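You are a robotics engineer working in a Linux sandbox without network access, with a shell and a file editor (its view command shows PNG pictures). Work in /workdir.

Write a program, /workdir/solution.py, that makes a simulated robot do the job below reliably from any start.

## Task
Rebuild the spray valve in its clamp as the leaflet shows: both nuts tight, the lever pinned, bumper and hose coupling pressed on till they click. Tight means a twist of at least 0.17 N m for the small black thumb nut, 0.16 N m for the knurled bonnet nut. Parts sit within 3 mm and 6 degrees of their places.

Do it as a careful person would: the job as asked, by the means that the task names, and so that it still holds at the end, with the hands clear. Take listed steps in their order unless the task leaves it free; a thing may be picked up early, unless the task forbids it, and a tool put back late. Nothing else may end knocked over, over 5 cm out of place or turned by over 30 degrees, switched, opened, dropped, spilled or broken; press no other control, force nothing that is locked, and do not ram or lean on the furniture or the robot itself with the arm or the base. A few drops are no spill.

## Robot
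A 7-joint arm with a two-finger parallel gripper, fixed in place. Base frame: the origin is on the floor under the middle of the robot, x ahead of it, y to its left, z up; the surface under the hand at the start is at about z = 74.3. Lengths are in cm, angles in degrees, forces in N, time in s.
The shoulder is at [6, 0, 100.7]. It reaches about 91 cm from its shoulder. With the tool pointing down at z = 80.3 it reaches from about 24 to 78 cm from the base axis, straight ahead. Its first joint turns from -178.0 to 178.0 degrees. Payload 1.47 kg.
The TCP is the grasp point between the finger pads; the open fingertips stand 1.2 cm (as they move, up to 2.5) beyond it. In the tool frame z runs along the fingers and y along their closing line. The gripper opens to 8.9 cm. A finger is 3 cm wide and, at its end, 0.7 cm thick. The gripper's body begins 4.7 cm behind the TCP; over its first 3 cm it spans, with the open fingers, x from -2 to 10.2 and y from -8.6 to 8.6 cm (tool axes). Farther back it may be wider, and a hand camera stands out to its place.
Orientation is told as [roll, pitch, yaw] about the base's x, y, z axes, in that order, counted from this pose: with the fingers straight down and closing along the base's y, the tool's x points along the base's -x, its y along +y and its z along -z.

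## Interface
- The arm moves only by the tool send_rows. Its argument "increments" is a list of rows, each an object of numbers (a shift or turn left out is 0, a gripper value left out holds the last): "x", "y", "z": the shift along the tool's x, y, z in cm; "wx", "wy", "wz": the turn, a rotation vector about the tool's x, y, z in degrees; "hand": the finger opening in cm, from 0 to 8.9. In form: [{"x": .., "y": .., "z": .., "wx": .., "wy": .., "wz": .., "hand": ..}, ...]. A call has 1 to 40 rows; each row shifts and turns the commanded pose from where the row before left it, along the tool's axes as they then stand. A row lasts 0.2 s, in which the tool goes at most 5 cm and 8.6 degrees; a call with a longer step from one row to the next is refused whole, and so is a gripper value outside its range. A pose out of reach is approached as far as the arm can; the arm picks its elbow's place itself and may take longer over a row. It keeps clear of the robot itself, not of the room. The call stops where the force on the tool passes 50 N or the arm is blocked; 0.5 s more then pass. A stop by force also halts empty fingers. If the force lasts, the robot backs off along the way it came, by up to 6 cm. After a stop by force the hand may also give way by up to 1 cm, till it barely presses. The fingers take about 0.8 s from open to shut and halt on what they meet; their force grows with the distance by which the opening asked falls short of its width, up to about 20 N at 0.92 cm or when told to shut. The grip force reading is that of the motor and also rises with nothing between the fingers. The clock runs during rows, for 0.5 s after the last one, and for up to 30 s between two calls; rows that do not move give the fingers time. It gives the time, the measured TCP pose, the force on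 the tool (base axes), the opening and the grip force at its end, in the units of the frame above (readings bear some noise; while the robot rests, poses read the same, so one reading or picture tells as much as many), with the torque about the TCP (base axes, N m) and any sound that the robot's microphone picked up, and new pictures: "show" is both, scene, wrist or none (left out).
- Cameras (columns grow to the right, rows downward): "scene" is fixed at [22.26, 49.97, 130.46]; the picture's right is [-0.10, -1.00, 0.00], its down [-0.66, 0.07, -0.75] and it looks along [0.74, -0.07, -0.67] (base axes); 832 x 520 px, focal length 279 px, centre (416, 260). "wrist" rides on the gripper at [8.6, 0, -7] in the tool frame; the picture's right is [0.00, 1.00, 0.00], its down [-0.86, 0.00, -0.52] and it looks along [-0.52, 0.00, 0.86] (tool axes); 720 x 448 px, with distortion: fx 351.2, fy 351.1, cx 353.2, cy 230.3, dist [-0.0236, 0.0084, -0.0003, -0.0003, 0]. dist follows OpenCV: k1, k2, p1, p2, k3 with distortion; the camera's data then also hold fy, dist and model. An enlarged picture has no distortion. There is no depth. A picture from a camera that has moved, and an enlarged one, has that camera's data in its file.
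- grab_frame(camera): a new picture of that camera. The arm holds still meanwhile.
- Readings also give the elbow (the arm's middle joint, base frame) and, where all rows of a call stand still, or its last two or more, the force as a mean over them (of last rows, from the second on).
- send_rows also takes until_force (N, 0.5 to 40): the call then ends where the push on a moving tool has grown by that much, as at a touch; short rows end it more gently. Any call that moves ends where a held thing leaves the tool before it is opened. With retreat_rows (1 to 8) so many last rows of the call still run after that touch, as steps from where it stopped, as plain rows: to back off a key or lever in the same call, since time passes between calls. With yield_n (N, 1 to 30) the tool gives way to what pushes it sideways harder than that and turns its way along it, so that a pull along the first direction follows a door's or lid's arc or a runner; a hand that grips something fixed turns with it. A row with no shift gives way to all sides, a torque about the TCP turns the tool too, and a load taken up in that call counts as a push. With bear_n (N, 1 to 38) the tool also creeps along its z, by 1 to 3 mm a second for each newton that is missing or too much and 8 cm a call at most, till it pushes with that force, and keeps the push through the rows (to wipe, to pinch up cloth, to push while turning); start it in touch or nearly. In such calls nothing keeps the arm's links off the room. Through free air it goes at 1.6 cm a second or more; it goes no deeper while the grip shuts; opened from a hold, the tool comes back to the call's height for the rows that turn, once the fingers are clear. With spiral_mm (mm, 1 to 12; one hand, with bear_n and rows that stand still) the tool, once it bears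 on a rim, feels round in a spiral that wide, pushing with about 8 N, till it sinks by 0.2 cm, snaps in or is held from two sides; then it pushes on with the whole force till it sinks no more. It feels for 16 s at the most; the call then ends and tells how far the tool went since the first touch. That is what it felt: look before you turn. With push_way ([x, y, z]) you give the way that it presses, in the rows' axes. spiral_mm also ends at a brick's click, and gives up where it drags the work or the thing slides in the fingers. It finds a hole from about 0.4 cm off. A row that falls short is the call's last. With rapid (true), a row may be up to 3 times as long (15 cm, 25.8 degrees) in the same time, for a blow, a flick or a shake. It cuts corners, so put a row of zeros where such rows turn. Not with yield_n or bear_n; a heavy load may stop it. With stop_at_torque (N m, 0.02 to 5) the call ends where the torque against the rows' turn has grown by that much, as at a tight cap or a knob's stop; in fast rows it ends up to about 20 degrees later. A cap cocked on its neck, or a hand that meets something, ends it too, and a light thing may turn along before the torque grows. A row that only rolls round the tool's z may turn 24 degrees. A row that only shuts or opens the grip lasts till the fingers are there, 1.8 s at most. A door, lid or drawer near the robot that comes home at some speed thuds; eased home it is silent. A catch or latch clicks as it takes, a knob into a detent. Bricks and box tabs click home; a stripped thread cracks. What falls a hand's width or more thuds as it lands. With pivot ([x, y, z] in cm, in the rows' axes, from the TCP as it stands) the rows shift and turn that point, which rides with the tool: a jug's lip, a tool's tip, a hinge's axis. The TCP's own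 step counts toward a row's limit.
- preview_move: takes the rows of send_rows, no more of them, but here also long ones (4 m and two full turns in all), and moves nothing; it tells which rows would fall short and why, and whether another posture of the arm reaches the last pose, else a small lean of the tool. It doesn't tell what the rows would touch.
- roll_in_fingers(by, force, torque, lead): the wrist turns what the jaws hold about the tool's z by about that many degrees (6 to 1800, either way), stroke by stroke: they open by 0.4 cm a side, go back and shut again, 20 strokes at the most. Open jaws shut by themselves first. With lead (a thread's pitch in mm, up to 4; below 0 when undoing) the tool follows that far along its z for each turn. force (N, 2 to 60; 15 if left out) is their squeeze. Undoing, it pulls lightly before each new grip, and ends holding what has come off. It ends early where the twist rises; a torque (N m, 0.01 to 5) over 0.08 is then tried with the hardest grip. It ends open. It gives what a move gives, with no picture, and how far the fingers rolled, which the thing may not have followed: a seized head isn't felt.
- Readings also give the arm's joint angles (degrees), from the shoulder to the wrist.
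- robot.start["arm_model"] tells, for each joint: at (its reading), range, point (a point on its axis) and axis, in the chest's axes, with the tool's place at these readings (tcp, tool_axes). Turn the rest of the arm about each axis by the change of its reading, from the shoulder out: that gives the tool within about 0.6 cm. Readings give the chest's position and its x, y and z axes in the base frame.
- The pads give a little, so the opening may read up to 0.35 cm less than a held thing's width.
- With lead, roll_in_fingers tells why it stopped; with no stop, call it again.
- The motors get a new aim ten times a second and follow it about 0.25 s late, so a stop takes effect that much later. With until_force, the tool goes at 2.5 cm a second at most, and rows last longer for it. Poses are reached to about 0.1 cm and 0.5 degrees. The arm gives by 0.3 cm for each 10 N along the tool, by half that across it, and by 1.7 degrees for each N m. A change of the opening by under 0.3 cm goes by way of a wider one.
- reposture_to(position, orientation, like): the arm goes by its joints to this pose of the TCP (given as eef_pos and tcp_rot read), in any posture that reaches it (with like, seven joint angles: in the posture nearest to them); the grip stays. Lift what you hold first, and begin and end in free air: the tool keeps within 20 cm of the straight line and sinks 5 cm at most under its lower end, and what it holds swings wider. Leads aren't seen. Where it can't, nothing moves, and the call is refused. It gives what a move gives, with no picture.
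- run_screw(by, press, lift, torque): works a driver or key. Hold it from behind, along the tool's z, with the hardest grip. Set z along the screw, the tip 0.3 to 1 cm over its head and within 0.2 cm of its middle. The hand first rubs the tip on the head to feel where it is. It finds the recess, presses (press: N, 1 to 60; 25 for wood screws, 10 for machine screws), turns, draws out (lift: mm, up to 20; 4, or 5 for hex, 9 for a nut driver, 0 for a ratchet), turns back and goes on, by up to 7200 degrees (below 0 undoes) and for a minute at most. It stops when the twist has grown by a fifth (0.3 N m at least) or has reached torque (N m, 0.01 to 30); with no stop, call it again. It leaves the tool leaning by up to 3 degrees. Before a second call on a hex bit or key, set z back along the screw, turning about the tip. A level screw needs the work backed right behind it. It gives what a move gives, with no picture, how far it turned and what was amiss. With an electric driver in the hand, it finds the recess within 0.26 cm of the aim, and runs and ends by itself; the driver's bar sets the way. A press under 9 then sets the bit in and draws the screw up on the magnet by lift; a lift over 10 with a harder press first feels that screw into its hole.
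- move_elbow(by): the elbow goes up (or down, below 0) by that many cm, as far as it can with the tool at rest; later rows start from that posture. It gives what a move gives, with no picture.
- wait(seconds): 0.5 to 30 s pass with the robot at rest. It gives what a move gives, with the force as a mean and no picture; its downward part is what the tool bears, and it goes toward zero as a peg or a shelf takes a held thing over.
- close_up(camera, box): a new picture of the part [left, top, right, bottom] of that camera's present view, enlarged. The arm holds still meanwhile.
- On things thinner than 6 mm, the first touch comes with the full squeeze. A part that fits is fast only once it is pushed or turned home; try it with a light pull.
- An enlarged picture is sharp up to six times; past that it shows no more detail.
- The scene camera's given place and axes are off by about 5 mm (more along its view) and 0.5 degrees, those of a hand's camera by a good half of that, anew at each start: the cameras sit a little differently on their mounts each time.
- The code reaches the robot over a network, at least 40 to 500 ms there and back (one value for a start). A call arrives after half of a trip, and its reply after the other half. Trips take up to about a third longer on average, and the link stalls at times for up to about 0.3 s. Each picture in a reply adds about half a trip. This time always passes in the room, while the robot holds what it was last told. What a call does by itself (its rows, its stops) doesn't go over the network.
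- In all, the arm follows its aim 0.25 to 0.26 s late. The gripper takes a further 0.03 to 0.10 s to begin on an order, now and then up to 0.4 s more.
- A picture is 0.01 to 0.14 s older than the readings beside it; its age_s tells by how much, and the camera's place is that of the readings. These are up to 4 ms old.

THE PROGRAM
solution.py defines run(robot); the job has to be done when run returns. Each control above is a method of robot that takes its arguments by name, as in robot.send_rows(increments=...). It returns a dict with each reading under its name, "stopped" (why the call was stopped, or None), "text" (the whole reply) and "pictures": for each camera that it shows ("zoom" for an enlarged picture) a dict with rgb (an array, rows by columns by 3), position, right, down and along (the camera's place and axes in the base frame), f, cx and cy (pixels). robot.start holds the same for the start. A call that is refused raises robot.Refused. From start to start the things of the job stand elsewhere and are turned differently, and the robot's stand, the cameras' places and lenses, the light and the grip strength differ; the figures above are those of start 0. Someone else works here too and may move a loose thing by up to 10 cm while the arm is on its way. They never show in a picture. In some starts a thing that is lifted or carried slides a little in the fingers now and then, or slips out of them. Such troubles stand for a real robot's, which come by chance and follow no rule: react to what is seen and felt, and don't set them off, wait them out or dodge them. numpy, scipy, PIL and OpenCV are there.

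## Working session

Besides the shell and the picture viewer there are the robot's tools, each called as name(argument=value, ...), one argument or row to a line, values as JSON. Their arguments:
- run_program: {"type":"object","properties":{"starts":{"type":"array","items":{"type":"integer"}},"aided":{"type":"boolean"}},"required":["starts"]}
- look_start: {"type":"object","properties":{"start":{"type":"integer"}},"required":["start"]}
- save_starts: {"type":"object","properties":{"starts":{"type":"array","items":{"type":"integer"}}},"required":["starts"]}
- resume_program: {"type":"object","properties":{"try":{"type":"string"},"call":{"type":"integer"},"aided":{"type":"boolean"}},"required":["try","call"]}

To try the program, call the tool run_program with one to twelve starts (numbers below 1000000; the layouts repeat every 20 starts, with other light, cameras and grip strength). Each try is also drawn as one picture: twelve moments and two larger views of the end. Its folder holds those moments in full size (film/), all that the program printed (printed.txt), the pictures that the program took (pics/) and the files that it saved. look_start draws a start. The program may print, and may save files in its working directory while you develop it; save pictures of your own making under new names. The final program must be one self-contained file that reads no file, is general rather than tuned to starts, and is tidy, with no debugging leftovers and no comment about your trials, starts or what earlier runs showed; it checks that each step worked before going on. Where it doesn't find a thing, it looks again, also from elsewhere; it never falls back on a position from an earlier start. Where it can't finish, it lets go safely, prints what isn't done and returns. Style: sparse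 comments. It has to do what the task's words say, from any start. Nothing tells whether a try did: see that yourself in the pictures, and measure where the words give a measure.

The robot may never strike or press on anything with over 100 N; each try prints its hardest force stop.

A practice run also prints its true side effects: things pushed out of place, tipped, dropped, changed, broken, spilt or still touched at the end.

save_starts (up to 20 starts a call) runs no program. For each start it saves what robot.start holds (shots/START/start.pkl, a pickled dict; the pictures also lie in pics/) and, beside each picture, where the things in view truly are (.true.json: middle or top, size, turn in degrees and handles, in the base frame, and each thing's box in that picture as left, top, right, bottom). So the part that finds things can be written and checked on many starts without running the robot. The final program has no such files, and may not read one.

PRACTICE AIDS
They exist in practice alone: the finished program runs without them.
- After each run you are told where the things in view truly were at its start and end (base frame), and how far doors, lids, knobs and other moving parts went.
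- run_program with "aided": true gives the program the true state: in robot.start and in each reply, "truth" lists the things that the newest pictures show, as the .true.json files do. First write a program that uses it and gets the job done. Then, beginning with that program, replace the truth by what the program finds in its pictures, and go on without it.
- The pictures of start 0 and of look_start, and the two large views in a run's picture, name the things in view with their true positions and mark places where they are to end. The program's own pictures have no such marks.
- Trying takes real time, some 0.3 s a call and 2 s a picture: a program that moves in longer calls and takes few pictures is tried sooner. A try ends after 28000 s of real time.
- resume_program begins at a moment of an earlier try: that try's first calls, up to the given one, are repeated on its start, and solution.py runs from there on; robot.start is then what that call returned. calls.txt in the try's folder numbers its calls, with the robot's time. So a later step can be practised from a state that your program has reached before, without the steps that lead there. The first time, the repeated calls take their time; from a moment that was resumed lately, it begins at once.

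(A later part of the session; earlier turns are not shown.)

```bash
cd /workdir/dev; cat p0_head.py p1_vision.py p2_arm.py
```

```text
"""Rebuilds the spray valve in its clamp. Lengths in cm, angles in degrees, forces in N."""
from copy import copy
from dataclasses import dataclass, field, replace
from itertools import product

import cv2
import numpy as np
from scipy.optimize import least_squares
from scipy.spatial import cKDTree
from scipy.spatial.transform import Rotation

X, Y, Z = np.eye(3)
DOWN = np.diag([-1.0, 1.0, -1.0])
CAMERA_AT = np.array([8.626, 0.0, -7.0])
CAMERA_AXES = np.array([[0.0, -0.8561, -0.5168], [1.0, 0.0, 0.0], [0.0, -0.5168, 0.8561]])
WRIST_SIZE = np.array([720, 448])


class Trouble(Exception):
    """A step went wrong in a way that another attempt may mend."""


class GiveUp(Exception):
    """The job cannot be finished."""


# ---------------------------------------------------------------- geometry

def norm(v):
    return float(np.linalg.norm(v))


def unit(v):
    v = np.asarray(v, float)
    return v / (np.linalg.norm(v, axis=-1, keepdims=True) + 1e-12)


def flat(v):
    return np.array([v[0], v[1], 0.0])


def turn(vector):
    return cv2.Rodrigues(np.radians(np.asarray(vector, float)))[0]


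def turn_of(R):
    return np.degrees(cv2.Rodrigues(R)[0][:, 0])


def angle(a, b):
    return float(np.degrees(np.arccos(np.clip(unit(a) @ unit(b), -1, 1))))


def swing(a, b):
    """The shortest rotation that takes direction a to direction b."""
    axis = np.cross(a, b)
    if norm(axis) < 1e-9:
        axis = np.cross(a, [0.6, 0.8, 0.1])
    return turn(unit(axis) * angle(a, b))


def heading(v):
    return float(np.degrees(np.arctan2(v[1], v[0])))


class Pose:
    def __init__(self, p=(0, 0, 0), R=None):
        self.p = np.array(p, float)
        self.R = np.eye(3) if R is None else np.array(R, float)

    def __matmul__(self, other):
        return Pose(self(other.p), self.R @ other.R)

    def __call__(self, points):
        return np.asarray(points, float) @ self.R.T + self.p

    def __add__(self, shift):
        return Pose(self.p + shift, self.R)

    def inv(self):
        return Pose(-self.R.T @ self.p, self.R.T)

    def nudged(self, d):
        """Shifted by d[:3] and turned by d[3:], both in the pose's own axes."""
        return self @ Pose(d[:3], turn(d[3:6]))

    @property
    def axis(self):
        return self.R[:, 2]


def along(p, axis):
    return Pose(p, swing(Z, unit(axis)))


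class Mesh:
    """A closed surface of quads, stored as a grid that wraps round both ways."""

    def __init__(self, grid):
        self.grid = np.asarray(grid, float)
        n, m = self.grid.shape[:2]
        index = np.arange(n * m).reshape(n, m)
        right, below = np.roll(index, -1, 1), np.roll(index, -1, 0)
        self.points = self.grid.reshape(-1, 3)
        self.quads = np.stack([index, right, np.roll(right, -1, 0), below], -1).reshape(-1, 4)
        corners = self.points[self.quads]
        self.middles = corners.mean(1)
        self.normals = np.cross(corners[:, 2] - corners[:, 0], corners[:, 3] - corners[:, 1])
        edges = np.concatenate([np.stack([index, right, index, np.roll(index, 1, 0)], -1),
                                np.stack([index, below, index, np.roll(index, 1, 1)], -1)])
        self.edges = edges.reshape(-1, 4)

    def moved(self, pose):
        return Mesh(pose(self.grid))

    def rim(self, eye, spacing):
        """Points and directions on the edges between faces turned to and from the eye."""
        seen = ((eye - self.middles) * self.normals).sum(1) > 0
        edges = self.edges[seen[self.edges[:, 2]] != seen[self.edges[:, 3]]]
        a, d = self.points[edges[:, 0]], self.points[edges[:, 1]] - self.points[edges[:, 0]]
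        counts = np.ceil(np.linalg.norm(d, axis=1) / spacing - 1e-6).astype(int)
        k = np.repeat(np.arange(len(a)), counts)
        share = (np.arange(len(k)) - np.repeat(np.cumsum(counts) - counts, counts) + 0.5) / counts[k]
        return a[k] + share[:, None] * d[k], unit(d[k])


def lathe(profile, sides=36):
    """A body of revolution about z from its closed (radius, height) outline."""
    r, z = np.array(profile, float).T[:, :, None]
    a = np.linspace(0, 2 * np.pi, sides, endpoint=False)
    return Mesh(np.stack([r * np.cos(a), r * np.sin(a), z + 0 * a], -1))


def tube(inner, outer, low, high, bevel=0.0, inner_bevel=0.0):
    outside = [(outer, low), (outer, high)]
    inside = [(inner, high), (inner, low)]
    if bevel:
        outside = [(outer - bevel, low), (outer, low + bevel), (outer, high - bevel), (outer - bevel, high)]
    if inner_bevel:
        b = inner_bevel
        inside = [(inner + b, high), (inner, high - b), (inner, low + b), (inner + b, low)]
    return lathe(outside + inside)


def loft(sections):
    """A bar along z from its rectangular sections (x0, x1, y0, y1, z)."""
    rings = [np.array([(x0, y0, z), (x1, y0, z), (x1, y1, z), (x0, y1, z)], float)
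             for x0, x1, y0, y1, z in sections]
    return Mesh([rings[0] * 0 + rings[0].mean(0)] + rings + [rings[-1] * 0 + rings[-1].mean(0)])


def box(x0, x1, y0, y1, z0, z1):
    return loft([(x0, x1, y0, y1, z0), (x0, x1, y0, y1, z1)])


def cloud(meshes, spacing=0.35):
    """Points strewn evenly over the meshes."""
    points = []
    for mesh in meshes:
        for a, b, c, d in mesh.points[mesh.quads]:
            s = np.linspace(0, 1, int(max(norm(b - a), norm(c - d)) / spacing) + 2)[:, None, None]
            t = np.linspace(0, 1, int(max(norm(d - a), norm(c - b)) / spacing) + 2)[None, :, None]
            points.append(((a + s * (b - a)) * (1 - t) + (d + s * (c - d)) * t).reshape(-1, 3))
    points = np.concatenate(points)
    return points[np.unique(np.round(points / spacing), axis=0, return_index=True)[1]]


def fingertip(opening):
    """How far the fingertips stand beyond the TCP."""
    return float(np.sqrt(5.5 ** 2 - (opening / 2 - 0.9) ** 2) - 3.0)


def hand_meshes(opening):
    tip, meshes = fingertip(opening), []
    for side in (-1, 1):
        def section(half, inner, outer, z):
            return (-half, half, *sorted((side * (opening / 2 + inner), side * (opening / 2 + outer))), z)
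        meshes.append(loft([section(1.75, 0.3, 1.95, tip - 4.6), section(1.75, 0.3, 1.95, tip - 3.3),
                            section(1.3, 0.3, 1.4, tip - 3.2), section(1.3, 0.3, 1.3, tip - 1.9)]))
        meshes.append(loft([section(1.55, 0, 0.75, tip - 4.0), section(1.55, 0, 0.75, tip - 0.35),
                            section(1.25, 0, 0.72, tip)]))
    return meshes


# ---------------------------------------------------------------- pictures

class View:
    """A picture with the camera that took it."""

    def __init__(self, picture, camera, tool=None, opening=None, balance=1.0, distance=28.0):
        self.rgb = picture["rgb"].astype(np.float32) * np.float32(balance)
        self.camera, self.tool, self.opening = camera, tool, opening
        self.f = picture["f"]
        self.density = self.f / distance
        self.centre = np.array([picture["cx"], picture["cy"]]) - 0.5
        self.size = np.array(self.rgb.shape[1::-1])
        self.cache = {}

    def project(self, points):
        q = (np.asarray(points) - self.camera.p) @ self.camera.R
        return self.centre + self.f * q[..., :2] / np.maximum(q[..., 2:], 0.5)

    def ray(self, pixels):
        q = (np.asarray(pixels, float) - self.centre) / self.f
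        return np.concatenate([q, np.ones(q.shape[:-1] + (1,))], -1) @ self.camera.R.T

    def on_level(self, pixels, z):
        d = self.ray(pixels)
        return self.camera.p + d * ((z - self.camera.p[2]) / np.minimum(d[..., 2:], -1e-3))

    def scale(self, point):
        """Pixels to the cm at this point."""
        return self.f / max(float((point - self.camera.p) @ self.camera.axis), 0.5)

    def inside(self, pixels, border=0):
        return ((pixels >= border) & (pixels <= self.size - 1 - border)).all(-1)

    def mask(self, meshes, pose=Pose()):
        mask = np.zeros(self.size[::-1], np.uint8)
        for mesh in meshes:
            points = pose(mesh.points)
            ahead = (points - self.camera.p) @ self.camera.axis > 0.5
            seen = ((pose.inv()(self.camera.p) - mesh.middles) * mesh.normals).sum(1) > 0
            pixels = np.round(np.clip(self.project(points), -8000, 8000) * 8).astype(np.int32)
            for quad in pixels[mesh.quads[seen & ahead[mesh.quads].all(1)]]:
                cv2.fillConvexPoly(mask, quad, 1, shift=3)
        return mask

    def window(self, image, point, half):
        """The geometry of a square cut-out round the point, and that cut-out of the image."""
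        cut, side = copy(self), 2 * int(half * self.scale(point)) + 1
        corner = np.round(self.project(point)) - side // 2
        cut.centre, cut.size = self.centre - corner, np.array([side, side])
        return cut, cv2.warpAffine(image, np.c_[np.eye(2), -corner], (side, side), flags=cv2.INTER_NEAREST)

    def hand_mask(self):
        if "hand" not in self.cache:
            meshes = [] if self.tool is None else hand_meshes(self.opening)
            self.cache["hand"] = self.mask(meshes, self.tool)
        return self.cache["hand"]

    def hidden(self, blockers):
        if self.cache.get("blockers") is not blockers:
            self.cache.update(blockers=blockers, hidden=self.hand_mask() | self.mask(blockers))
        return self.cache["hidden"]

    def recoloured(self, gain):
        self.rgb, self.cache = self.rgb * np.float32(gain), {}
        return self

    def disc(self, width):
        size = max(3, int(width * self.density) // 2 * 2 + 1)
        return cv2.getStructuringElement(cv2.MORPH_ELLIPSE, (size, size))

    def colour(self, name):
        """A map that is high where the picture has this colour or texture."""
        if name not in self.cache:
            r, g, b = cv2.split(cv2.GaussianBlur(self.rgb, (0, 0), 0.8))
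            total = r + g + b + 25
            self.cache[name] = {
                "red": lambda: (r - 1.25 * np.maximum(g, b)) / total,
                "blue": lambda: (b - np.maximum(g, r)) / total,
                "brass": lambda: (np.minimum(r, g) - b) / total,
                "green": lambda: (g - (0.75 * r + 0.25 * b)) / total,
                "black": lambda: 0.3 * np.log(100 / (g + 12)) - 3 * np.maximum(
                    (np.ptp([r, g, b], axis=0) - 4) / total - 0.02, 0),
                "steel": lambda: np.dstack([0.25 * np.log(total), 2 * (g - r) / total, 2 * (g - b) / total]),
                "dotted": self.dotted,
                "coil": lambda: self.coil(total),
                "wire": lambda: self.wire(total),
            }[name]()
        return self.cache[name]

    def dotted(self):
        grey = cv2.GaussianBlur(self.rgb.mean(2), (0, 0), max(0.5, 0.03 * self.density))
        ground = cv2.morphologyEx(grey, cv2.MORPH_CLOSE, self.disc(0.4))
        depth = (ground - grey) / (ground + 10) * (ground > 110)
        return cv2.dilate(depth, self.disc(0.55))

    def coil(self, total):
        dx, dy = (cv2.Sobel(np.log(total), -1, *order) / 8 for order in ((1, 0), (0, 1)))
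        xx, xy, yy = (cv2.GaussianBlur(m, (0, 0), 0.22 * self.density) for m in (dx * dx, dx * dy, dy * dy))
        return np.sqrt(np.maximum((xx + yy) / 2 - np.hypot((xx - yy) / 2, xy), 0))

    def wire(self, total):
        slope = np.hypot(*(cv2.Sobel(np.log(total), -1, *order) / 8 for order in ((1, 0), (0, 1))))
        slope = cv2.morphologyEx(slope, cv2.MORPH_CLOSE, self.disc(0.3))
        return 0.12 * np.log(cv2.morphologyEx(slope, cv2.MORPH_OPEN, self.disc(0.5)) + 0.01)


def sample(image, pixels):
    pixels = np.asarray(pixels, np.float32)
    grid = pixels.reshape(-1, pixels.shape[-2], 2)
    values = cv2.remap(image, grid[..., 0], grid[..., 1], cv2.INTER_LINEAR, borderMode=cv2.BORDER_REPLICATE)
    return values.reshape(pixels.shape[:-1] + image.shape[2:])


def grow(mask, pixels):
    size = 2 * int(round(pixels)) + 1
    return cv2.dilate(mask.astype(np.uint8), np.ones((size, size), np.uint8))


def outline(view, meshes, pose, hidden):
    """Model points on the visible outline, with outward normals in the picture."""
    eye = pose.inv()(view.camera.p)
    rims = [mesh.rim(eye, 0.1) for mesh in meshes]
    points, ways = (np.concatenate(part) for part in zip(*rims))
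    pixels = view.project(pose(points))
    normals = unit((view.project(pose(points + 0.01 * ways)) - pixels) @ [[0, 1], [-1, 0]])
    if not len(points):
        return points, normals
    mask = view.mask(meshes, pose)
    side = 1.0 * sample(mask, pixels - 2 * normals) - sample(mask, pixels + 2 * normals)
    keep = (abs(side) > 0.8) & view.inside(pixels, 3) & (sample(hidden, pixels) == 0)
    return points[keep], (normals * np.sign(side)[:, None])[keep]


def find_edges(image, pixels, normals, reach):
    """Offset along each normal to the best edge within reach, and that edge's strength."""
    steps = np.arange(-int(reach) - 3, int(reach) + 4, dtype=float)
    profile = sample(image, pixels[:, None] + steps[None, :, None] * normals[:, None])
    fall = (profile[:, :-4] + profile[:, 1:-3] - profile[:, 3:-1] - profile[:, 4:]) / 2
    if fall.ndim == 3:
        fall = np.linalg.norm(fall, axis=2)
    steps = steps[2:-2]
    best = (fall * np.exp(-0.5 * (steps / reach) ** 2))[:, 1:-1].argmax(1) + 1
    a, b, c = (fall[np.arange(len(best)), best + k] for k in (-1, 0, 1))
    offset = steps[best] + np.clip(0.5 * (a - c) / np.minimum(a - 2 * b + c, -1e-6), -1, 1)
    return offset, np.where(b >= np.maximum(a, c), b, 0)


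def dot_offsets(view, rings, pose):
    """Like outline and find_edges, for small dots that lie on rings (radius, height)."""
    if "dots" not in view.cache:
        view.cache["dots"] = dark_spots(view, pose.p, 0.075)
    spots, (radii, heights) = view.cache["dots"], np.array(rings).T
    eye, rays = pose.inv()(view.camera.p), view.ray(spots) @ pose.R
    hits = (eye + rays * (heights[0] - eye[2]) / rays[:, 2:]) * [1, 1, 0]
    gaps = abs(np.linalg.norm(hits, axis=1)[:, None] - radii)
    near = gaps.min(1) < 0.3
    points = (unit(hits) * radii[gaps.argmin(1), None] + heights[0] * Z)[near]
    pixels = view.project(pose(points))
    normals = unit((view.project(pose(points + 0.01 * np.cross(Z, points))) - pixels) @ [[0, 1], [-1, 0]])
    offset = ((spots[near] - pixels) * normals).sum(1)
    return tuple(np.repeat(a, 3, 0) for a in (points, normals, offset, np.ones(len(points))))


@dataclass
class Fit:
    pose: Pose
    quality: float
    length: float
    swell: float = 0.0


def fit_outline(views, looks, pose, slack, reach=0.3, blockers=()):
    """Moves a model, within the slack (cm and degrees, its own axes), onto its edges in the views.

    looks lists (colour, meshes, meshes that may hide them); blockers are fixed things in the way.
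    A seventh unknown lets all edges lie a little outside or inside the model.
    """
    slack, prior = np.maximum(np.r_[slack, 0.015], 1e-4), pose
    hidden = [grow(view.hidden(blockers), 0.04 * view.scale(pose.p) + 1) for view in views]
    steps = np.diag([0.01] * 3 + [0.1] * 3)
    fit = Fit(pose, 0.0, 0.0)
    for span in [s for s in (0.8, 0.55, 0.4, 0.3, 0.22, 0.15, 0.1, 0.06, 0.05) if s <= reach]:
        rows, offsets, strengths = [], [], []
        for view, covered in zip(views, hidden):
            scale = view.scale(pose.p)
            for colour, meshes, others in looks:
                cover = covered | grow(view.mask(others, pose), 2) if others else covered
                if colour == "dots":
                    points, normals, offset, strength = dot_offsets(view, meshes, pose)
                else:
                    points, normals = outline(view, meshes, pose, cover)
                if len(points) < 4:
                    continue
                pixels = view.project(pose(points))
                if colour != "dots":
                    offset, strength = find_edges(view.colour(colour), pixels, normals, max(span * scale, 2.5))
                slopes = [((view.project(pose.nudged(d)(points)) - pixels) * normals).sum(1) / d.sum() for d in steps]
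                rows.append(np.c_[np.stack(slopes, 1) / scale, np.full(len(points), colour != "dots")])
                offsets.append(offset / scale)
                strengths.append(strength)
        if not rows:
            return Fit(pose, 0.0, 0.0)
        J, offset, strength = np.concatenate(rows), np.concatenate(offsets), np.concatenate(strengths)
        trust = np.clip((strength - 0.02) / 0.06, 0, 1)
        gap = pose.inv() @ prior
        pull, change = np.r_[gap.p, turn_of(gap.R), 0], np.zeros(7)
        noise = 0.03 + 0.15 * span
        for width in (span, span / 2, span / 3, span / 4):
            weight = trust / (1 + ((offset - J @ change) / max(width, 0.015)) ** 2) ** 2 / noise ** 2
            H = (J.T * weight) @ J + np.diag(slack ** -2)
            change = np.linalg.solve(H, (J.T * weight) @ offset + pull / slack ** 2)
        pose = pose.nudged(change)
        good = (abs(offset - J @ change) < 0.025 + 0.7 / scale) & (trust > 0.3)
        fit = Fit(pose, float(good.mean()), 0.1 * float(good.sum()), change[6])
    return fit


def blobs(mask, smallest=4):
    """Pixel coordinates of each connected patch."""
    count, labels, stats, _ = cv2.connectedComponentsWithStats(mask.astype(np.uint8))
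    for k in range(1, count):
        x, y, w, h, area = stats[k]
        if area >= smallest:
            yield np.argwhere(labels[y:y + h, x:x + w] == k)[:, ::-1] + [x, y]


def dark_spots(view, near, radius):
    """Centres of round dark spots of about this radius."""
    size = radius * view.scale(near)
    red = cv2.GaussianBlur(view.rgb[..., 0], (0, 0), max(0.5, size / 8))
    disc = cv2.getStructuringElement(cv2.MORPH_ELLIPSE, (2 * int(1.5 * size + 1) + 1,) * 2)
    ground = cv2.morphologyEx(red, cv2.MORPH_CLOSE, disc)
    depth = (ground - red) / (ground + 10)
    spots = []
    for pixels in blobs(depth > 0.33, max(4, 0.9 * size ** 2)):
        spread = np.sqrt(np.maximum(np.linalg.eigvalsh(np.cov(pixels.T)), 1e-3)) * 2
        if 0.75 < spread[1] / size < 1.45 and len(pixels) > 0.93 * np.pi * spread.prod():
            spots.append(np.average(pixels, 0, np.minimum(depth[pixels[:, 1], pixels[:, 0]] - 0.3, 0.15)))
    return np.array(spots).reshape(-1, 2)


# ---------------------------------------------------------------- the arm

MOUNT = Pose(CAMERA_AT, Rotation.from_matrix(CAMERA_AXES).as_matrix())
OPEN = 8.9
CARRY = 15.5
HAND_CORNERS = np.array([(x, side * y, z) for side in (-1, 1) for x, y, z in (
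    (1.5, 5.2, 2.5), (-1.5, 5.2, 2.5), (2, 8.6, -5), (-2, 8.6, -5), (10.8, 4.6, -6), (10.8, 4.6, -10), (-5.7, 1.8, -7),
    (5, 5, -25), (-5, 5, -25))])
WRIST_LENGTH, WRIST_OFFSET, ARM_LENGTH = 24.7, 7.6, 63.5


def attitude(yaw, tilt=(0, 0, 0)):
    return turn(tilt) @ turn(Z * yaw) @ DOWN


def yaw_and_tilt(R):
    tilt = swing(-Z, R[:, 2])
    return heading(-tilt.T @ R[:, 0]), turn_of(tilt)


def rows_through(start, poses, step, turn_step=8.0):
    rows = []
    for end in poses:
        shift, spin = end.p - start.p, turn_of(start.R.T @ end.R)
        count = int(max(norm(shift) / step, norm(spin) / turn_step)) + 1
        R = start.R
        for _ in range(count):
            rows.append(dict(zip(("x", "y", "z", "wx", "wy", "wz"), (np.r_[R.T @ shift, spin] / count).tolist())))
            R = R @ turn(spin / count)
        start = end
    return rows


def stated_camera(picture):
    axes = np.array([picture["right"], picture["down"], picture["along"]]).T
    return Pose(picture["position"], Rotation.from_matrix(axes).as_matrix())


class Arm:
    """Moves and pictures, all in the frame in which the wrist camera's places are told."""

    def __init__(self, robot):
        self.robot = robot
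        start = robot.start
        self.shoulder = np.array(start["chest position"]) + start["arm_model"]["point"][0]
        self.level = 74.3
        self.mount_error = np.zeros(6)
        self.balance = 1.0
        self.offsets = []
        self.heard = ""
        self.note(start)
        self.aim = self.reading

    def note(self, reply):
        self.reading = Pose(reply["eef_pos"], Rotation.from_euler("xyz", reply["tcp_rot"], True).as_matrix() @ DOWN)
        self.pose = self.reading + self.offset()
        self.opening, self.joints = reply["grip_width"], reply["joint angles"]
        self.force, self.stopped, self.text = np.array(reply["contact_force"]), reply["stopped"], reply["text"]
        self.heard += str(reply.get("heard", ""))

    def offset(self):
        return np.median(self.offsets, 0) if self.offsets else np.zeros(3)

    def call(self, name, **arguments):
        try:
            reply = getattr(self.robot, name)(**arguments)
        except self.robot.Refused as refusal:
            raise Trouble(f"{name} was refused: {refusal}")
        if "eef_pos" in reply:
            self.note(reply)
            self.aim = self.reading
        return reply

    def flange(self, pose):
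        return pose.p - WRIST_LENGTH * pose.axis - self.shoulder

    def twist(self, pose):
        """The hand's turn against the arm; the last joint's dead zone lies round 0."""
        return (yaw_and_tilt(pose.R)[0] - heading(self.flange(pose))) % 360

    def stretch(self, pose):
        out = self.flange(pose)
        ahead = out @ pose.axis
        return float(np.hypot(ahead, norm(out - ahead * pose.axis) - WRIST_OFFSET))

    def wrist_bend(self, pose):
        out = self.flange(pose)
        wrist = out - WRIST_OFFSET * unit(out - (out @ pose.axis) * pose.axis)
        drop = 13 + np.degrees(np.arccos(min(1.0, (norm(wrist) ** 2 + 346) / (70.2 * norm(wrist)))))
        return angle(turn(unit(np.cross(Z, wrist)) * drop) @ wrist, pose.axis)

    def strain(self, pose):
        """Zero for an easy pose, about one at the limits of the arm."""
        return max(0.0, (self.stretch(pose) - ARM_LENGTH) / 2.5 + 1, (abs(self.twist(pose) - 180) - 115) / 35,
                   (30 - norm(flat(self.flange(pose)))) / 8, min(1.0, (40 - self.wrist_bend(pose)) / 18))

    def pulled_in(self, pose):
        return pose + -unit(flat(self.flange(pose))) * max(0.0, self.stretch(pose) - ARM_LENGTH) * 1.1

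    def send(self, rows, **options):
        for first in range(0, len(rows), 40):
            self.call("send_rows", increments=rows[first:first + 40], **options)
            if self.stopped:
                break

    def move(self, *poses, step=3.0, hand=None, rest=1, **options):
        """Goes straight through the poses; tells whether nothing stopped it."""
        rows = rows_through(self.aim + self.offset(), poses, step) + [{} for _ in range(rest)]
        if hand is not None:
            rows[0]["hand"] = float(np.clip(hand, 0, OPEN))
        self.send(rows, **options)
        if not self.stopped and self.at(poses[-1], 0.3, 1.5) and set(options) <= {"until_force"}:
            self.aim = poses[-1] + -self.offset()
        return not self.stopped

    def grip(self, opening):
        aim = self.aim
        self.send([{"hand": float(np.clip(opening, 0, OPEN))}, {}])
        if not self.stopped:
            self.aim = aim

    def raised(self, pose):
        """The pose drawn back along the fingers till the hand can swing over everything on the bench."""
        lack = self.level + CARRY + WRIST_LENGTH - self.shoulder[2] - self.flange(pose)[2]
        return self.pulled_in(pose + pose.axis * max(0.0, lack) / min(pose.axis[2], -0.5))

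    def reposture(self, pose):
        like = [heading(self.flange(pose)), self.joints[1], 0, self.joints[3], 0, 70, 180 - self.twist(pose)]
        self.call("reposture_to", position=(pose.p - self.offset()).tolist(), like=like,
                  orientation=Rotation.from_matrix(pose.R @ DOWN).as_euler("xyz", True).tolist())
        if not self.stopped:
            self.aim = pose + -self.offset()

    def rise(self):
        if not self.at(self.raised(self.pose)):
            self.move(self.raised(self.pose), rest=0)

    def travel(self, goal, hand=None):
        """Goes over everything on the bench and comes down on the goal."""
        self.rise()
        self.reposture(self.raised(goal))
        if not self.stopped and (not self.at(goal) or hand is not None and abs(hand - self.opening) > 0.2):
            self.move(goal, hand=hand, rest=2)
        if self.stopped or not self.at(goal):
            raise Trouble(f"the arm did not get there ({self.stopped})")

    def glide(self, goal):
        """Like travel, but slowly and keeping what is held level."""
        ends = []
        for pose in (self.raised(self.pose), self.raised(goal)):
            yaw = self.twist(pose) + heading(self.flange(pose))
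            ends.append(np.r_[pose.p, yaw, turn(-Z * yaw) @ yaw_and_tilt(pose.R)[1]])
        change = abs(ends[1] - ends[0])
        count = int(max(norm(change[:3]) / 1.6, (change[3] + norm(change[4:])) / 6)) + 1
        way = [self.pulled_in(Pose(q[:3], turn(Z * q[3]) @ turn(q[4:]) @ DOWN)) for q in np.linspace(*ends, count + 1)]
        if self.move(*way, step=2.0) and not self.at(way[-1]):
            self.reposture(way[-1])
        if self.stopped or not self.move(goal, step=2.0) or not self.at(goal):
            raise Trouble(f"the arm did not get there ({self.stopped})")

    def at(self, goal, shift=0.6, spin=2.5):
        return norm(self.pose.p - goal.p) < shift and norm(turn_of(self.pose.R.T @ goal.R)) < spin

    def settle(self, goal, way, point=3 * Z, tolerance=0.035):
        """Works against the joints' friction till the tool's point is on its line; gives the shift that this took."""
        shift = np.zeros(3)
        for _ in range(6):
            miss = goal(point) - self.pose(point)
            miss -= way * (miss @ way)
            if norm(miss) < tolerance or self.stopped:
                break
            shift += 0.5 * miss
            self.move(goal + shift)
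        return shift

    def camera_pose(self, target, eye, slack):
        """The handiest tool pose with the camera at eye and the target within slack degrees of its axis."""
        poses = []
        for yaw in range(0, 360, 20):
            R = attitude(yaw)
            spin = turn_of(swing(R @ MOUNT.axis, target - eye))
            R = turn(unit(spin) * max(0.0, norm(spin) - slack)) @ R
            poses.append(Pose(eye - R @ MOUNT.p, R))
        return min(poses, key=self.effort)

    def effort(self, pose):
        return (12 * self.strain(pose) ** 2 + angle(pose.axis, -Z) / 8
                + abs(self.twist(pose) - self.twist(self.pose)) / 60)

    def picture(self, target=None, half=3.0):
        """The wrist camera's whole view, or the part of it within about half cm of the target."""
        middle, size, q = WRIST_SIZE / 2, WRIST_SIZE * 1.0, 28 * Z
        if target is not None:
            q = (self.pose @ MOUNT.nudged(self.mount_error)).inv()(target)
            size = WRIST_SIZE * float(np.clip(2 * half * 351 / max(q[2], 1) / WRIST_SIZE[1], 1 / 6, 1))
            middle = np.clip([353, 230] + 351 * q[:2] / max(q[2], 1), size / 2, WRIST_SIZE - size / 2)
        corners = np.clip(np.r_[middle - size / 2, middle + size / 2], 0, np.tile(WRIST_SIZE, 2))
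        picture = self.call("close_up", camera="wrist", box=corners.tolist())["pictures"]["zoom"]
        stated = stated_camera(picture)
        self.offsets.append(stated.p - self.reading(MOUNT.p))
        self.pose = stated @ MOUNT.inv()
        return View(picture, stated.nudged(self.mount_error), self.pose, self.opening, self.balance, max(q[2], 5))

    def look(self, target, eye, half=None, slack=20):
        self.travel(self.pulled_in(self.camera_pose(target, eye, slack)), hand=OPEN)
        return self.picture() if half is None else self.picture(target, half)
```

```bash
cd /workdir/dev; cat p3_model.py p4_parts.py
```

```text
# ---------------------------------------------------------------- the valve

# Valve frame: origin on the mat under the head's axis, x along the tube, z up.
BOSS_TOP, RING_TOP, TUBE_HEIGHT, PIN_HEIGHT = 7.5, 6.75, 4.57, 9.02
BORE_X, FORK_X, NIPPLE_X = 10.0, 5.4, 20.36
HOLES = [(0.565 * x, 0.565 * y, BOSS_TOP) for x in (-1, 1) for y in (-1, 1)]
MARKS = np.array(HOLES + [(BORE_X, 0, RING_TOP), (NIPPLE_X, 0, TUBE_HEIGHT)])
ON_TUBE = along([0, 0, TUBE_HEIGHT], X)
RING = [lathe([(0.925, -0.6), (0.925, -0.05), (0.87, 0), (0.76, 0), (0.64, -0.12), (0.64, -0.6)])]
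NIPPLE = [lathe([(0, -1.2), (0.63, -1.2), (0.63, -0.15), (0.5, 0), (0, 0)])]
HANDLE = [tube(0, 0.79, -8.6, -1.2, 0.06)]
VALVE = [
    lathe([(0, 3.05), (1.5, 3.05), (1.6, 4.75), (2.65, 6.15), (2.65, 6.65), (2.2, 6.65), (2.2, 7), (1.38, 7),
           (1.38, BOSS_TOP), (0.3, BOSS_TOP), (0.3, 9.35), (0, 9.35)], 18),
    tube(0, 1.2, 0, 11.8).moved(ON_TUBE),
    tube(0, 0.79, 11.8, NIPPLE_X).moved(ON_TUBE),
    lathe([(0, 4), (1.3, 4), (1.3, 6.1), (0.93, 6.1), (0.93, RING_TOP), (0, RING_TOP)], 18).moved(Pose(BORE_X * X)),
    box(4.47, 6.2, -1.04, 1.04, 5, PIN_HEIGHT),
    tube(0, 0.8, -1.04, 1.04).moved(along([FORK_X, 0, PIN_HEIGHT], Y)),
    tube(0, 0.65, 1.04, 2.05).moved(along([FORK_X, 0, PIN_HEIGHT], Y)),
    box(1.2, 11.2, -3.3, 3.3, 0, 0.7),
    box(3.5, 9.0, -1.7, 1.7, 0.7, 5.1),
]
VALVE_POINTS = cloud(VALVE)
MAT_THICKNESS = 0.3
BENCH_COLOUR = np.array([185.0, 182.0, 178.0])


def white_gain(colours):
    """The gain that gives the brightest of these colours the bench's usual white."""
    colours = colours.reshape(-1, 3)
    grey = colours.mean(1)
    return BENCH_COLOUR / (np.median(colours[grey >= np.percentile(grey, 75)], 0) + 1)


def green_patches(view, level):
    """Bench points of each large green patch, the one with most blue and red things in it first."""
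    view = copy(view).recoloured(white_gain(view.rgb))
    green = cv2.morphologyEx((view.colour("green") > 0.045).astype(np.uint8), cv2.MORPH_OPEN, np.ones((3, 3)))
    bright = (view.colour("blue") > 0.15) | (view.colour("red") > 0.25)
    patches = []
    for pixels in blobs(green, 250):
        hull = np.zeros_like(green)
        cv2.fillConvexPoly(hull, cv2.convexHull(pixels.astype(np.int32)), 1)
        patches.append((float(bright[hull > 0].mean()), view.on_level(pixels, level)))
    return sorted(patches, key=lambda patch: -patch[0])


def spot_valve(view, level):
    """The valve's pose from the row of its three brass parts, or None."""
    spots = [(pixels.mean(0), len(pixels)) for pixels in blobs(grow(view.colour("brass") > 0.16, 1), 25)]
    best = (2.0, None)
    for boss_pixel, area in spots:
        boss = view.on_level(boss_pixel, level + BOSS_TOP)
        if not 2.0 < area / view.scale(boss) ** 2 < 12:
            continue
        for ring_pixel, _ in spots:
            ring = view.on_level(ring_pixel, level + RING_TOP - 0.1)
            pose = Pose(boss - BOSS_TOP * Z, turn(Z * heading(ring - boss)))
            tip = pose([NIPPLE_X - 0.6, 0, TUBE_HEIGHT])
            miss = min(norm(view.on_level(pixel, tip[2]) - tip) for pixel, _ in spots)
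            best = min(best, (abs(norm(flat(ring - boss)) - BORE_X) + miss / 2, pose), key=lambda option: option[0])
    return best[1]


def sight_marks(view, valve, reach):
    """The valve's marks that this view shows, as (index, pixel)."""
    marks, found = valve(MARKS), []
    expected, scale = view.project(marks), view.scale(marks[0])
    spots = dark_spots(view, marks[0], 0.18)
    for shift in (spots[:, None] - expected[None, :4]).reshape(-1, 2):
        gaps = np.linalg.norm(spots[:, None] - expected[None, :4] - shift, axis=2)
        hits = [(k, spots[gaps[:, k].argmin()]) for k in range(4) if gaps[:, k].min() < 0.12 * scale]
        if norm(shift) < 2 * reach * scale and len(hits) > max(2, len(found)):
            found = hits
    for k, meshes, others, axis, length in ((4, RING, [], Z, 5.0), (5, NIPPLE, HANDLE, valve.R[:, 0], 2.2)):
        if view.inside(expected[k], view.scale(marks[k])):
            fit = fit_outline([view], [("brass", meshes, others)], along(marks[k], axis), [reach] * 3 + [0] * 3, reach)
            if fit.quality > 0.6 and fit.length > length:
                found.append((k, view.project(fit.pose.p)))
    return found


def adjust(sights, valve):
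    """The valve's pose and the camera's mounting error that explain all sights, and the misses left."""
    def misses(x):
        marks = Pose(x[:3], turn(Z * x[3]))(MARKS)
        seen = np.array([stated.nudged(x[4:]).inv()(marks[k]) for stated, k, _ in sights])
        return seen[:, :2] - seen[:, 2:] * np.array([slope for _, _, slope in sights])

    start = np.r_[valve.p, heading(valve.R[:, 0]), np.zeros(6)]
    slack = np.array([2, 2, 0.5, 5, 0.4, 0.4, 0.5, 0.3, 0.3, 0.3])
    x = least_squares(lambda x: np.r_[misses(x).ravel() / 0.02, (x - start) / slack], start, loss="soft_l1").x
    return Pose(x[:3], turn(Z * x[3])), x[4:], np.linalg.norm(misses(x), axis=1)


# ---------------------------------------------------------------- the parts

@dataclass
class Hold:
    """Where the fingers can take a part: its width along y, from low to high along z."""
    width: float
    low: float
    high: float
    x: float = 0.0


@dataclass(eq=False)
class Part:
    """A part in its own frame; it goes into its seat along its -z."""
    name: str
    colour: str
    shown: list                 # the meshes that have the colour
    rests: list                 # the ways in which it can lie on the bench
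    holds: list                 # the first serves to seat it
    seat: Pose                  # its place on the valve
    entry: float                # how far short of the seat it first meets the valve
    bare: float                 # the fingers stay above this z
    drop: float = 0.0           # how far short of the seat it is let go
    cradle: float = 0.08        # the fingers stay this far over the bench
    tail: list = field(default_factory=list)
    reversible: bool = False

    def __post_init__(self):
        points = np.concatenate([mesh.points for mesh in self.shown])
        self.centre = (points.min(0) + points.max(0)) / 2
        self.radius = np.linalg.norm(points - self.centre, axis=1).max()
        self.meshes = self.shown + self.tail
        self.points = cloud(self.meshes)
        self.extent = np.linalg.norm(self.points - self.centre, axis=1).max()
        self.looks = {"dotted": [("dots", [(1.35, 0.9), (1.75, 0.9)], [])],
                      "coil": [("wire", self.shown, [])]}.get(self.colour, [(self.colour, self.shown, self.tail)])


def lying(radius, slope=0.0):
    return Pose(radius * Z, turn(Y * (90 + slope)))


UPRIGHT = Pose()
GASKET = Part("gasket", "red", [tube(1.44, 2.1, 0, 0.47, 0.05, 0.08)], [UPRIGHT], [Hold(4.2, 0.05, 0.42)],
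              Pose(7.03 * Z), entry=0.5, bare=0.07, drop=0.08)
FACE = Part("spray face", "dotted", [tube(1.1, 2.0, 0.88, 0.9)], [UPRIGHT], [Hold(4.2, 0, 0.9)],
            Pose(7.53 * Z), entry=1.85, bare=0.15, tail=[tube(0.34, 2.1, 0, 0.9)])
THUMB_NUT = Part("thumb nut", "black", [tube(0, 1.215, 0, 1.18)], [UPRIGHT, lying(1.22)], [Hold(2.46, 0, 1.18)],
                 Pose(8.4 * Z), entry=0.95, bare=0.15, drop=0.59, reversible=True)
BUMPER = Part("bumper", "blue", [tube(2.21, 2.84, 0, 2.48, 0.05, 0.17)], [UPRIGHT, lying(2.85)], [Hold(5.68, 0, 2.48)],
              Pose(6.04 * Z), entry=2.4, bare=0.7, reversible=True)
SPRING = Part("spring", "coil", [tube(0, 0.59, 0.1, 1.72, 0.04)], [UPRIGHT, lying(0.6)], [Hold(1.2, 0, 1.8)],
              Pose([BORE_X, 0, 3.8]), entry=2.95, bare=0.9, drop=2.2, reversible=True)
STEM = Part("stem", "brass", [tube(0, 0.59, 0, 0.96, 0.07), tube(0, 0.29, 0.5, 2.8, 0.1)], [UPRIGHT, lying(0.59)],
            [Hold(0.58, 1.0, 2.7)], Pose([BORE_X, 0, 5.6]), entry=1.15, bare=1.35)
BONNET_NUT = Part("bonnet nut", "brass", [tube(0, 1.385, 0, 1.4)], [UPRIGHT, lying(1.4)], [Hold(2.8, 0, 1.4)],
                  Pose([BORE_X, 0, 6.0]), entry=2.4, bare=0.3, drop=0.43)
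SLEEVE = Part("sleeve", "blue", [tube(0.85, 1.335, 0, 6.8)], [lying(1.34), UPRIGHT], [Hold(2.68, 1.9, 4.9)],
              ON_TUBE + 11.8 * X, entry=8.56, bare=0.5, cradle=0.9, reversible=True)
COUPLING = Part("coupling", "brass", [lathe([(0, 0), (1.18, 0), (1.18, 2.04), (0.9, 2.32), (0, 2.32)])],
                [lying(1.18), UPRIGHT], [Hold(2.38, 0, 2.04)], ON_TUBE + 19.0 * X, entry=1.36, bare=0.1, cradle=0.7,
                tail=[tube(0, 0.68, 2.32, 3.12)])
EYE = -3.8 * X
LEVER = Part("lever", "blue", [box(2.25, 8.4, -0.8, 0.8, 0.3, 0.55)], [Pose(0.57 * Z)],
             [Hold(1.15, -0.55, 0.55), Hold(1.15, -0.55, 0.55, -3), Hold(1.6, 0.3, 0.55, 4), Hold(1.6, 0.3, 0.55, 7.5)],
             Pose([FORK_X, 0, PIN_HEIGHT]) + -EYE, entry=1.4, bare=-0.45,
             tail=[box(-3.4, 2.2, -0.56, 0.56, -0.55, 0.55), tube(0, 0.6, -0.56, 0.56).moved(along(EYE, Y))])
PIN = Part("pin", "red", [lathe([(0, 2.82), (0.59, 2.82), (0.59, 3.6), (0.49, 3.7), (0, 3.7)])],
           [lying(1.76), lying(0.3, -5.5)], [Hold(1.2, 2.82, 3.6)], along([FORK_X, 1.78, PIN_HEIGHT], -Y),
           entry=2.82, bare=2.9, tail=[tube(0, 0.3, 0, 2.82, 0.08)])
PIN_BLOCK = [box(-1.04, 1.76, -1.0, 1.0, -0.58, 2.62)]
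PARTS = [GASKET, FACE, THUMB_NUT, BUMPER, SPRING, STEM, BONNET_NUT, SLEEVE, COUPLING, LEVER, PIN]
THRESHOLDS = {"red": 0.13, "blue": 0.07, "brass": 0.08, "black": 0.0, "dotted": 0.07, "coil": 0.02}


def match(view, signs, part, pose, reach):
    """Slides the part's shape over a map (1 its colour, 0 hidden, -1 other): score, share in sight, shift."""
    middle = pose(part.centre)
    if not view.inside(view.project(middle)) or (middle - view.camera.p) @ view.camera.axis < 5:
        return 0.0, 0.0, np.zeros(3)
    cut, signs = view.window(signs, middle, 1.25 * part.radius + 0.5 + reach)
    scale, mask = view.scale(middle), cut.mask(part.shown, pose)
    halo = grow(mask, 0.5 * scale) - grow(mask, 0.2 * scale)
    pad = int(reach * scale) + 1
    inside, outside = (np.float32(m / max(m.sum(), 1))[pad:-pad, pad:-pad] for m in (mask, halo))
    score = (cv2.matchTemplate(signs, inside, cv2.TM_CCORR)
             - 1.5 * cv2.matchTemplate(np.maximum(signs, 0), outside, cv2.TM_CCORR))
    place = cv2.minMaxLoc(cv2.GaussianBlur(score, (0, 0), 0.05 * scale))[3]
    shift = view.on_level(view.project(middle) + place - pad, middle[2]) - middle
    return float(score[place[::-1]]), float(abs(signs[mask > 0]).mean()), shift


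def tail_shows(view, part, tail, pose, hidden):
    """Evidence, from 0 to 1, that the part's pale end lies where this pose puts it."""
    scale, shades = view.scale(pose.p), view.colour("steel")
    hidden = hidden | grow(view.mask(part.shown, pose), 0.15 * scale)
    points, normals = outline(view, tail, pose, hidden)
    mask = view.mask(tail, pose)
    around = (grow(mask, scale) > grow(mask, 0.4 * scale)) & (hidden == 0)
    if len(points) < 8 or not around.any() or not (mask > hidden).any():
        return None
    _, strength = find_edges(shades, view.project(pose(points)), normals, max(0.12 * scale, 1.5))
    unlike = np.median(np.linalg.norm(shades[mask > hidden] - np.median(shades[around], 0), axis=1))
    return 0.65 * float((strength > 0.04).mean()) + 0.35 * min(float(unlike) / 0.15, 1)


def guesses(view, signs, part, bench):
    """For each patch of the part's colour and each way of lying, the pose that suits it best."""
    for pixels in blobs(signs > 0, 0.3 * view.density ** 2):
        ground = view.on_level(pixels.mean(0), bench.valve.p[2] + 1)
        if not bench.holds(ground):
            continue
        for rest in part.rests:
            options = []
            for yaw in [0] if rest is UPRIGHT else range(0, 180, 15):
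                pose = Pose(bench.level_at(ground) * Z, bench.valve.R @ turn(Z * yaw)) @ rest
                middle = pose(part.centre)
                pose = pose + (view.on_level(pixels.mean(0), middle[2]) - middle)
                area = view.window(signs, pose(part.centre), part.radius + 1)[0].mask(part.shown, pose).sum()
                if not 0.3 * area < len(pixels) < 4 * area:
                    break
                score, _, shift = match(view, signs, part, pose, 0.3 + 0.3 * part.radius)
                options.append((score, pose + shift))
            score, pose = max(options, key=lambda option: option[0], default=(0, None))
            if score > 0.25:
                yield score, rest, pose


def search(views, part, bench, blockers):
    """Where the part may be lying, as (score, fit), the likeliest first."""
    hidden = [grow(view.hidden(blockers), 0.25 * view.density) for view in views]
    signs = [np.float32(np.where(covered, 0, 2 * (view.colour(part.colour) > THRESHOLDS[part.colour]) - 1))
             for view, covered in zip(views, hidden)]
    tried, found = [], []
    options = [option for view, sign in zip(views, signs) for option in guesses(view, sign, part, bench)]
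    for _, rest, pose in sorted(options, key=lambda option: -option[0]):
        middle = pose(part.centre)
        if any(rest is way and norm(middle - place) < 0.5 and abs(np.trace(pose.R.T @ R) - 1) > 1.97
               for way, place, R in tried):
            continue
        tried.append((rest, middle, pose.R))
        score, seen, shifts = map(np.array, zip(*(match(view, sign, part, pose, 0.3 + 0.2 * part.radius)
                                                  for view, sign in zip(views, signs))))
        H, pull = np.diag([1e-3, 1e-3, 0.04]), np.zeros(3)
        for view, weight, shift in zip(views, np.maximum(score, 0) * seen, shifts):
            ray = unit(middle + shift - view.camera.p)
            H, pull = H + weight * (np.eye(3) - np.outer(ray, ray)), pull + weight * (shift - ray * (ray @ shift))
        pose = pose + np.linalg.solve(H, pull)
        score = np.maximum(score, 0) @ seen / (seen @ seen + 0.15) - 0.1 * (rest is not part.rests[0])
        ways = [(score, pose)]
        if part.tail and part is not FACE and score > 0.2:
            middle, ways = Pose(pose(part.centre)), []
            tail = PIN_BLOCK if rest is PIN.rests[0] else part.tail
            for way in (pose, middle @ Pose(R=turn(180 * Z)) @ middle.inv() @ pose):
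                shows = [tail_shows(view, part, tail, way, covered) for view, covered in zip(views, hidden)]
                ways.append((score + 0.5 * (np.mean([0.3] + 3 * [s for s in shows if s is not None]) - 0.5), way))
        found.append(max(ways, key=lambda option: option[0]))
    fits = []
    for score, pose in sorted(found, key=lambda option: -option[0])[:6]:
        if score > 0.2:
            showing = [view for view in views if view.inside(view.project(pose(part.centre)))]
            fit = fit_part(showing, part, pose, [0.3, 0.3, 0.3, 6, 6, 6 * (part is LEVER)], 0.3, blockers)
            fits.append(((score + fit.quality) / 2, fit))
    return sorted(fits, key=lambda option: -option[0])


def fit_part(views, part, pose, slack, reach, blockers=(), extra=()):
    """fit_outline, with the slack's turns about the middle of what has the part's colour."""
    shift = Pose(-part.centre)
    looks = [(colour, [(r, z - part.centre[2]) for r, z in meshes] if colour == "dots" else
              [mesh.moved(shift) for mesh in meshes], [mesh.moved(shift) for mesh in others])
             for colour, meshes, others in (*part.looks, *extra)]
    fit = fit_outline(views, looks, pose @ shift.inv(), slack, reach, blockers)
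    fit.pose = fit.pose @ shift
    return fit
```

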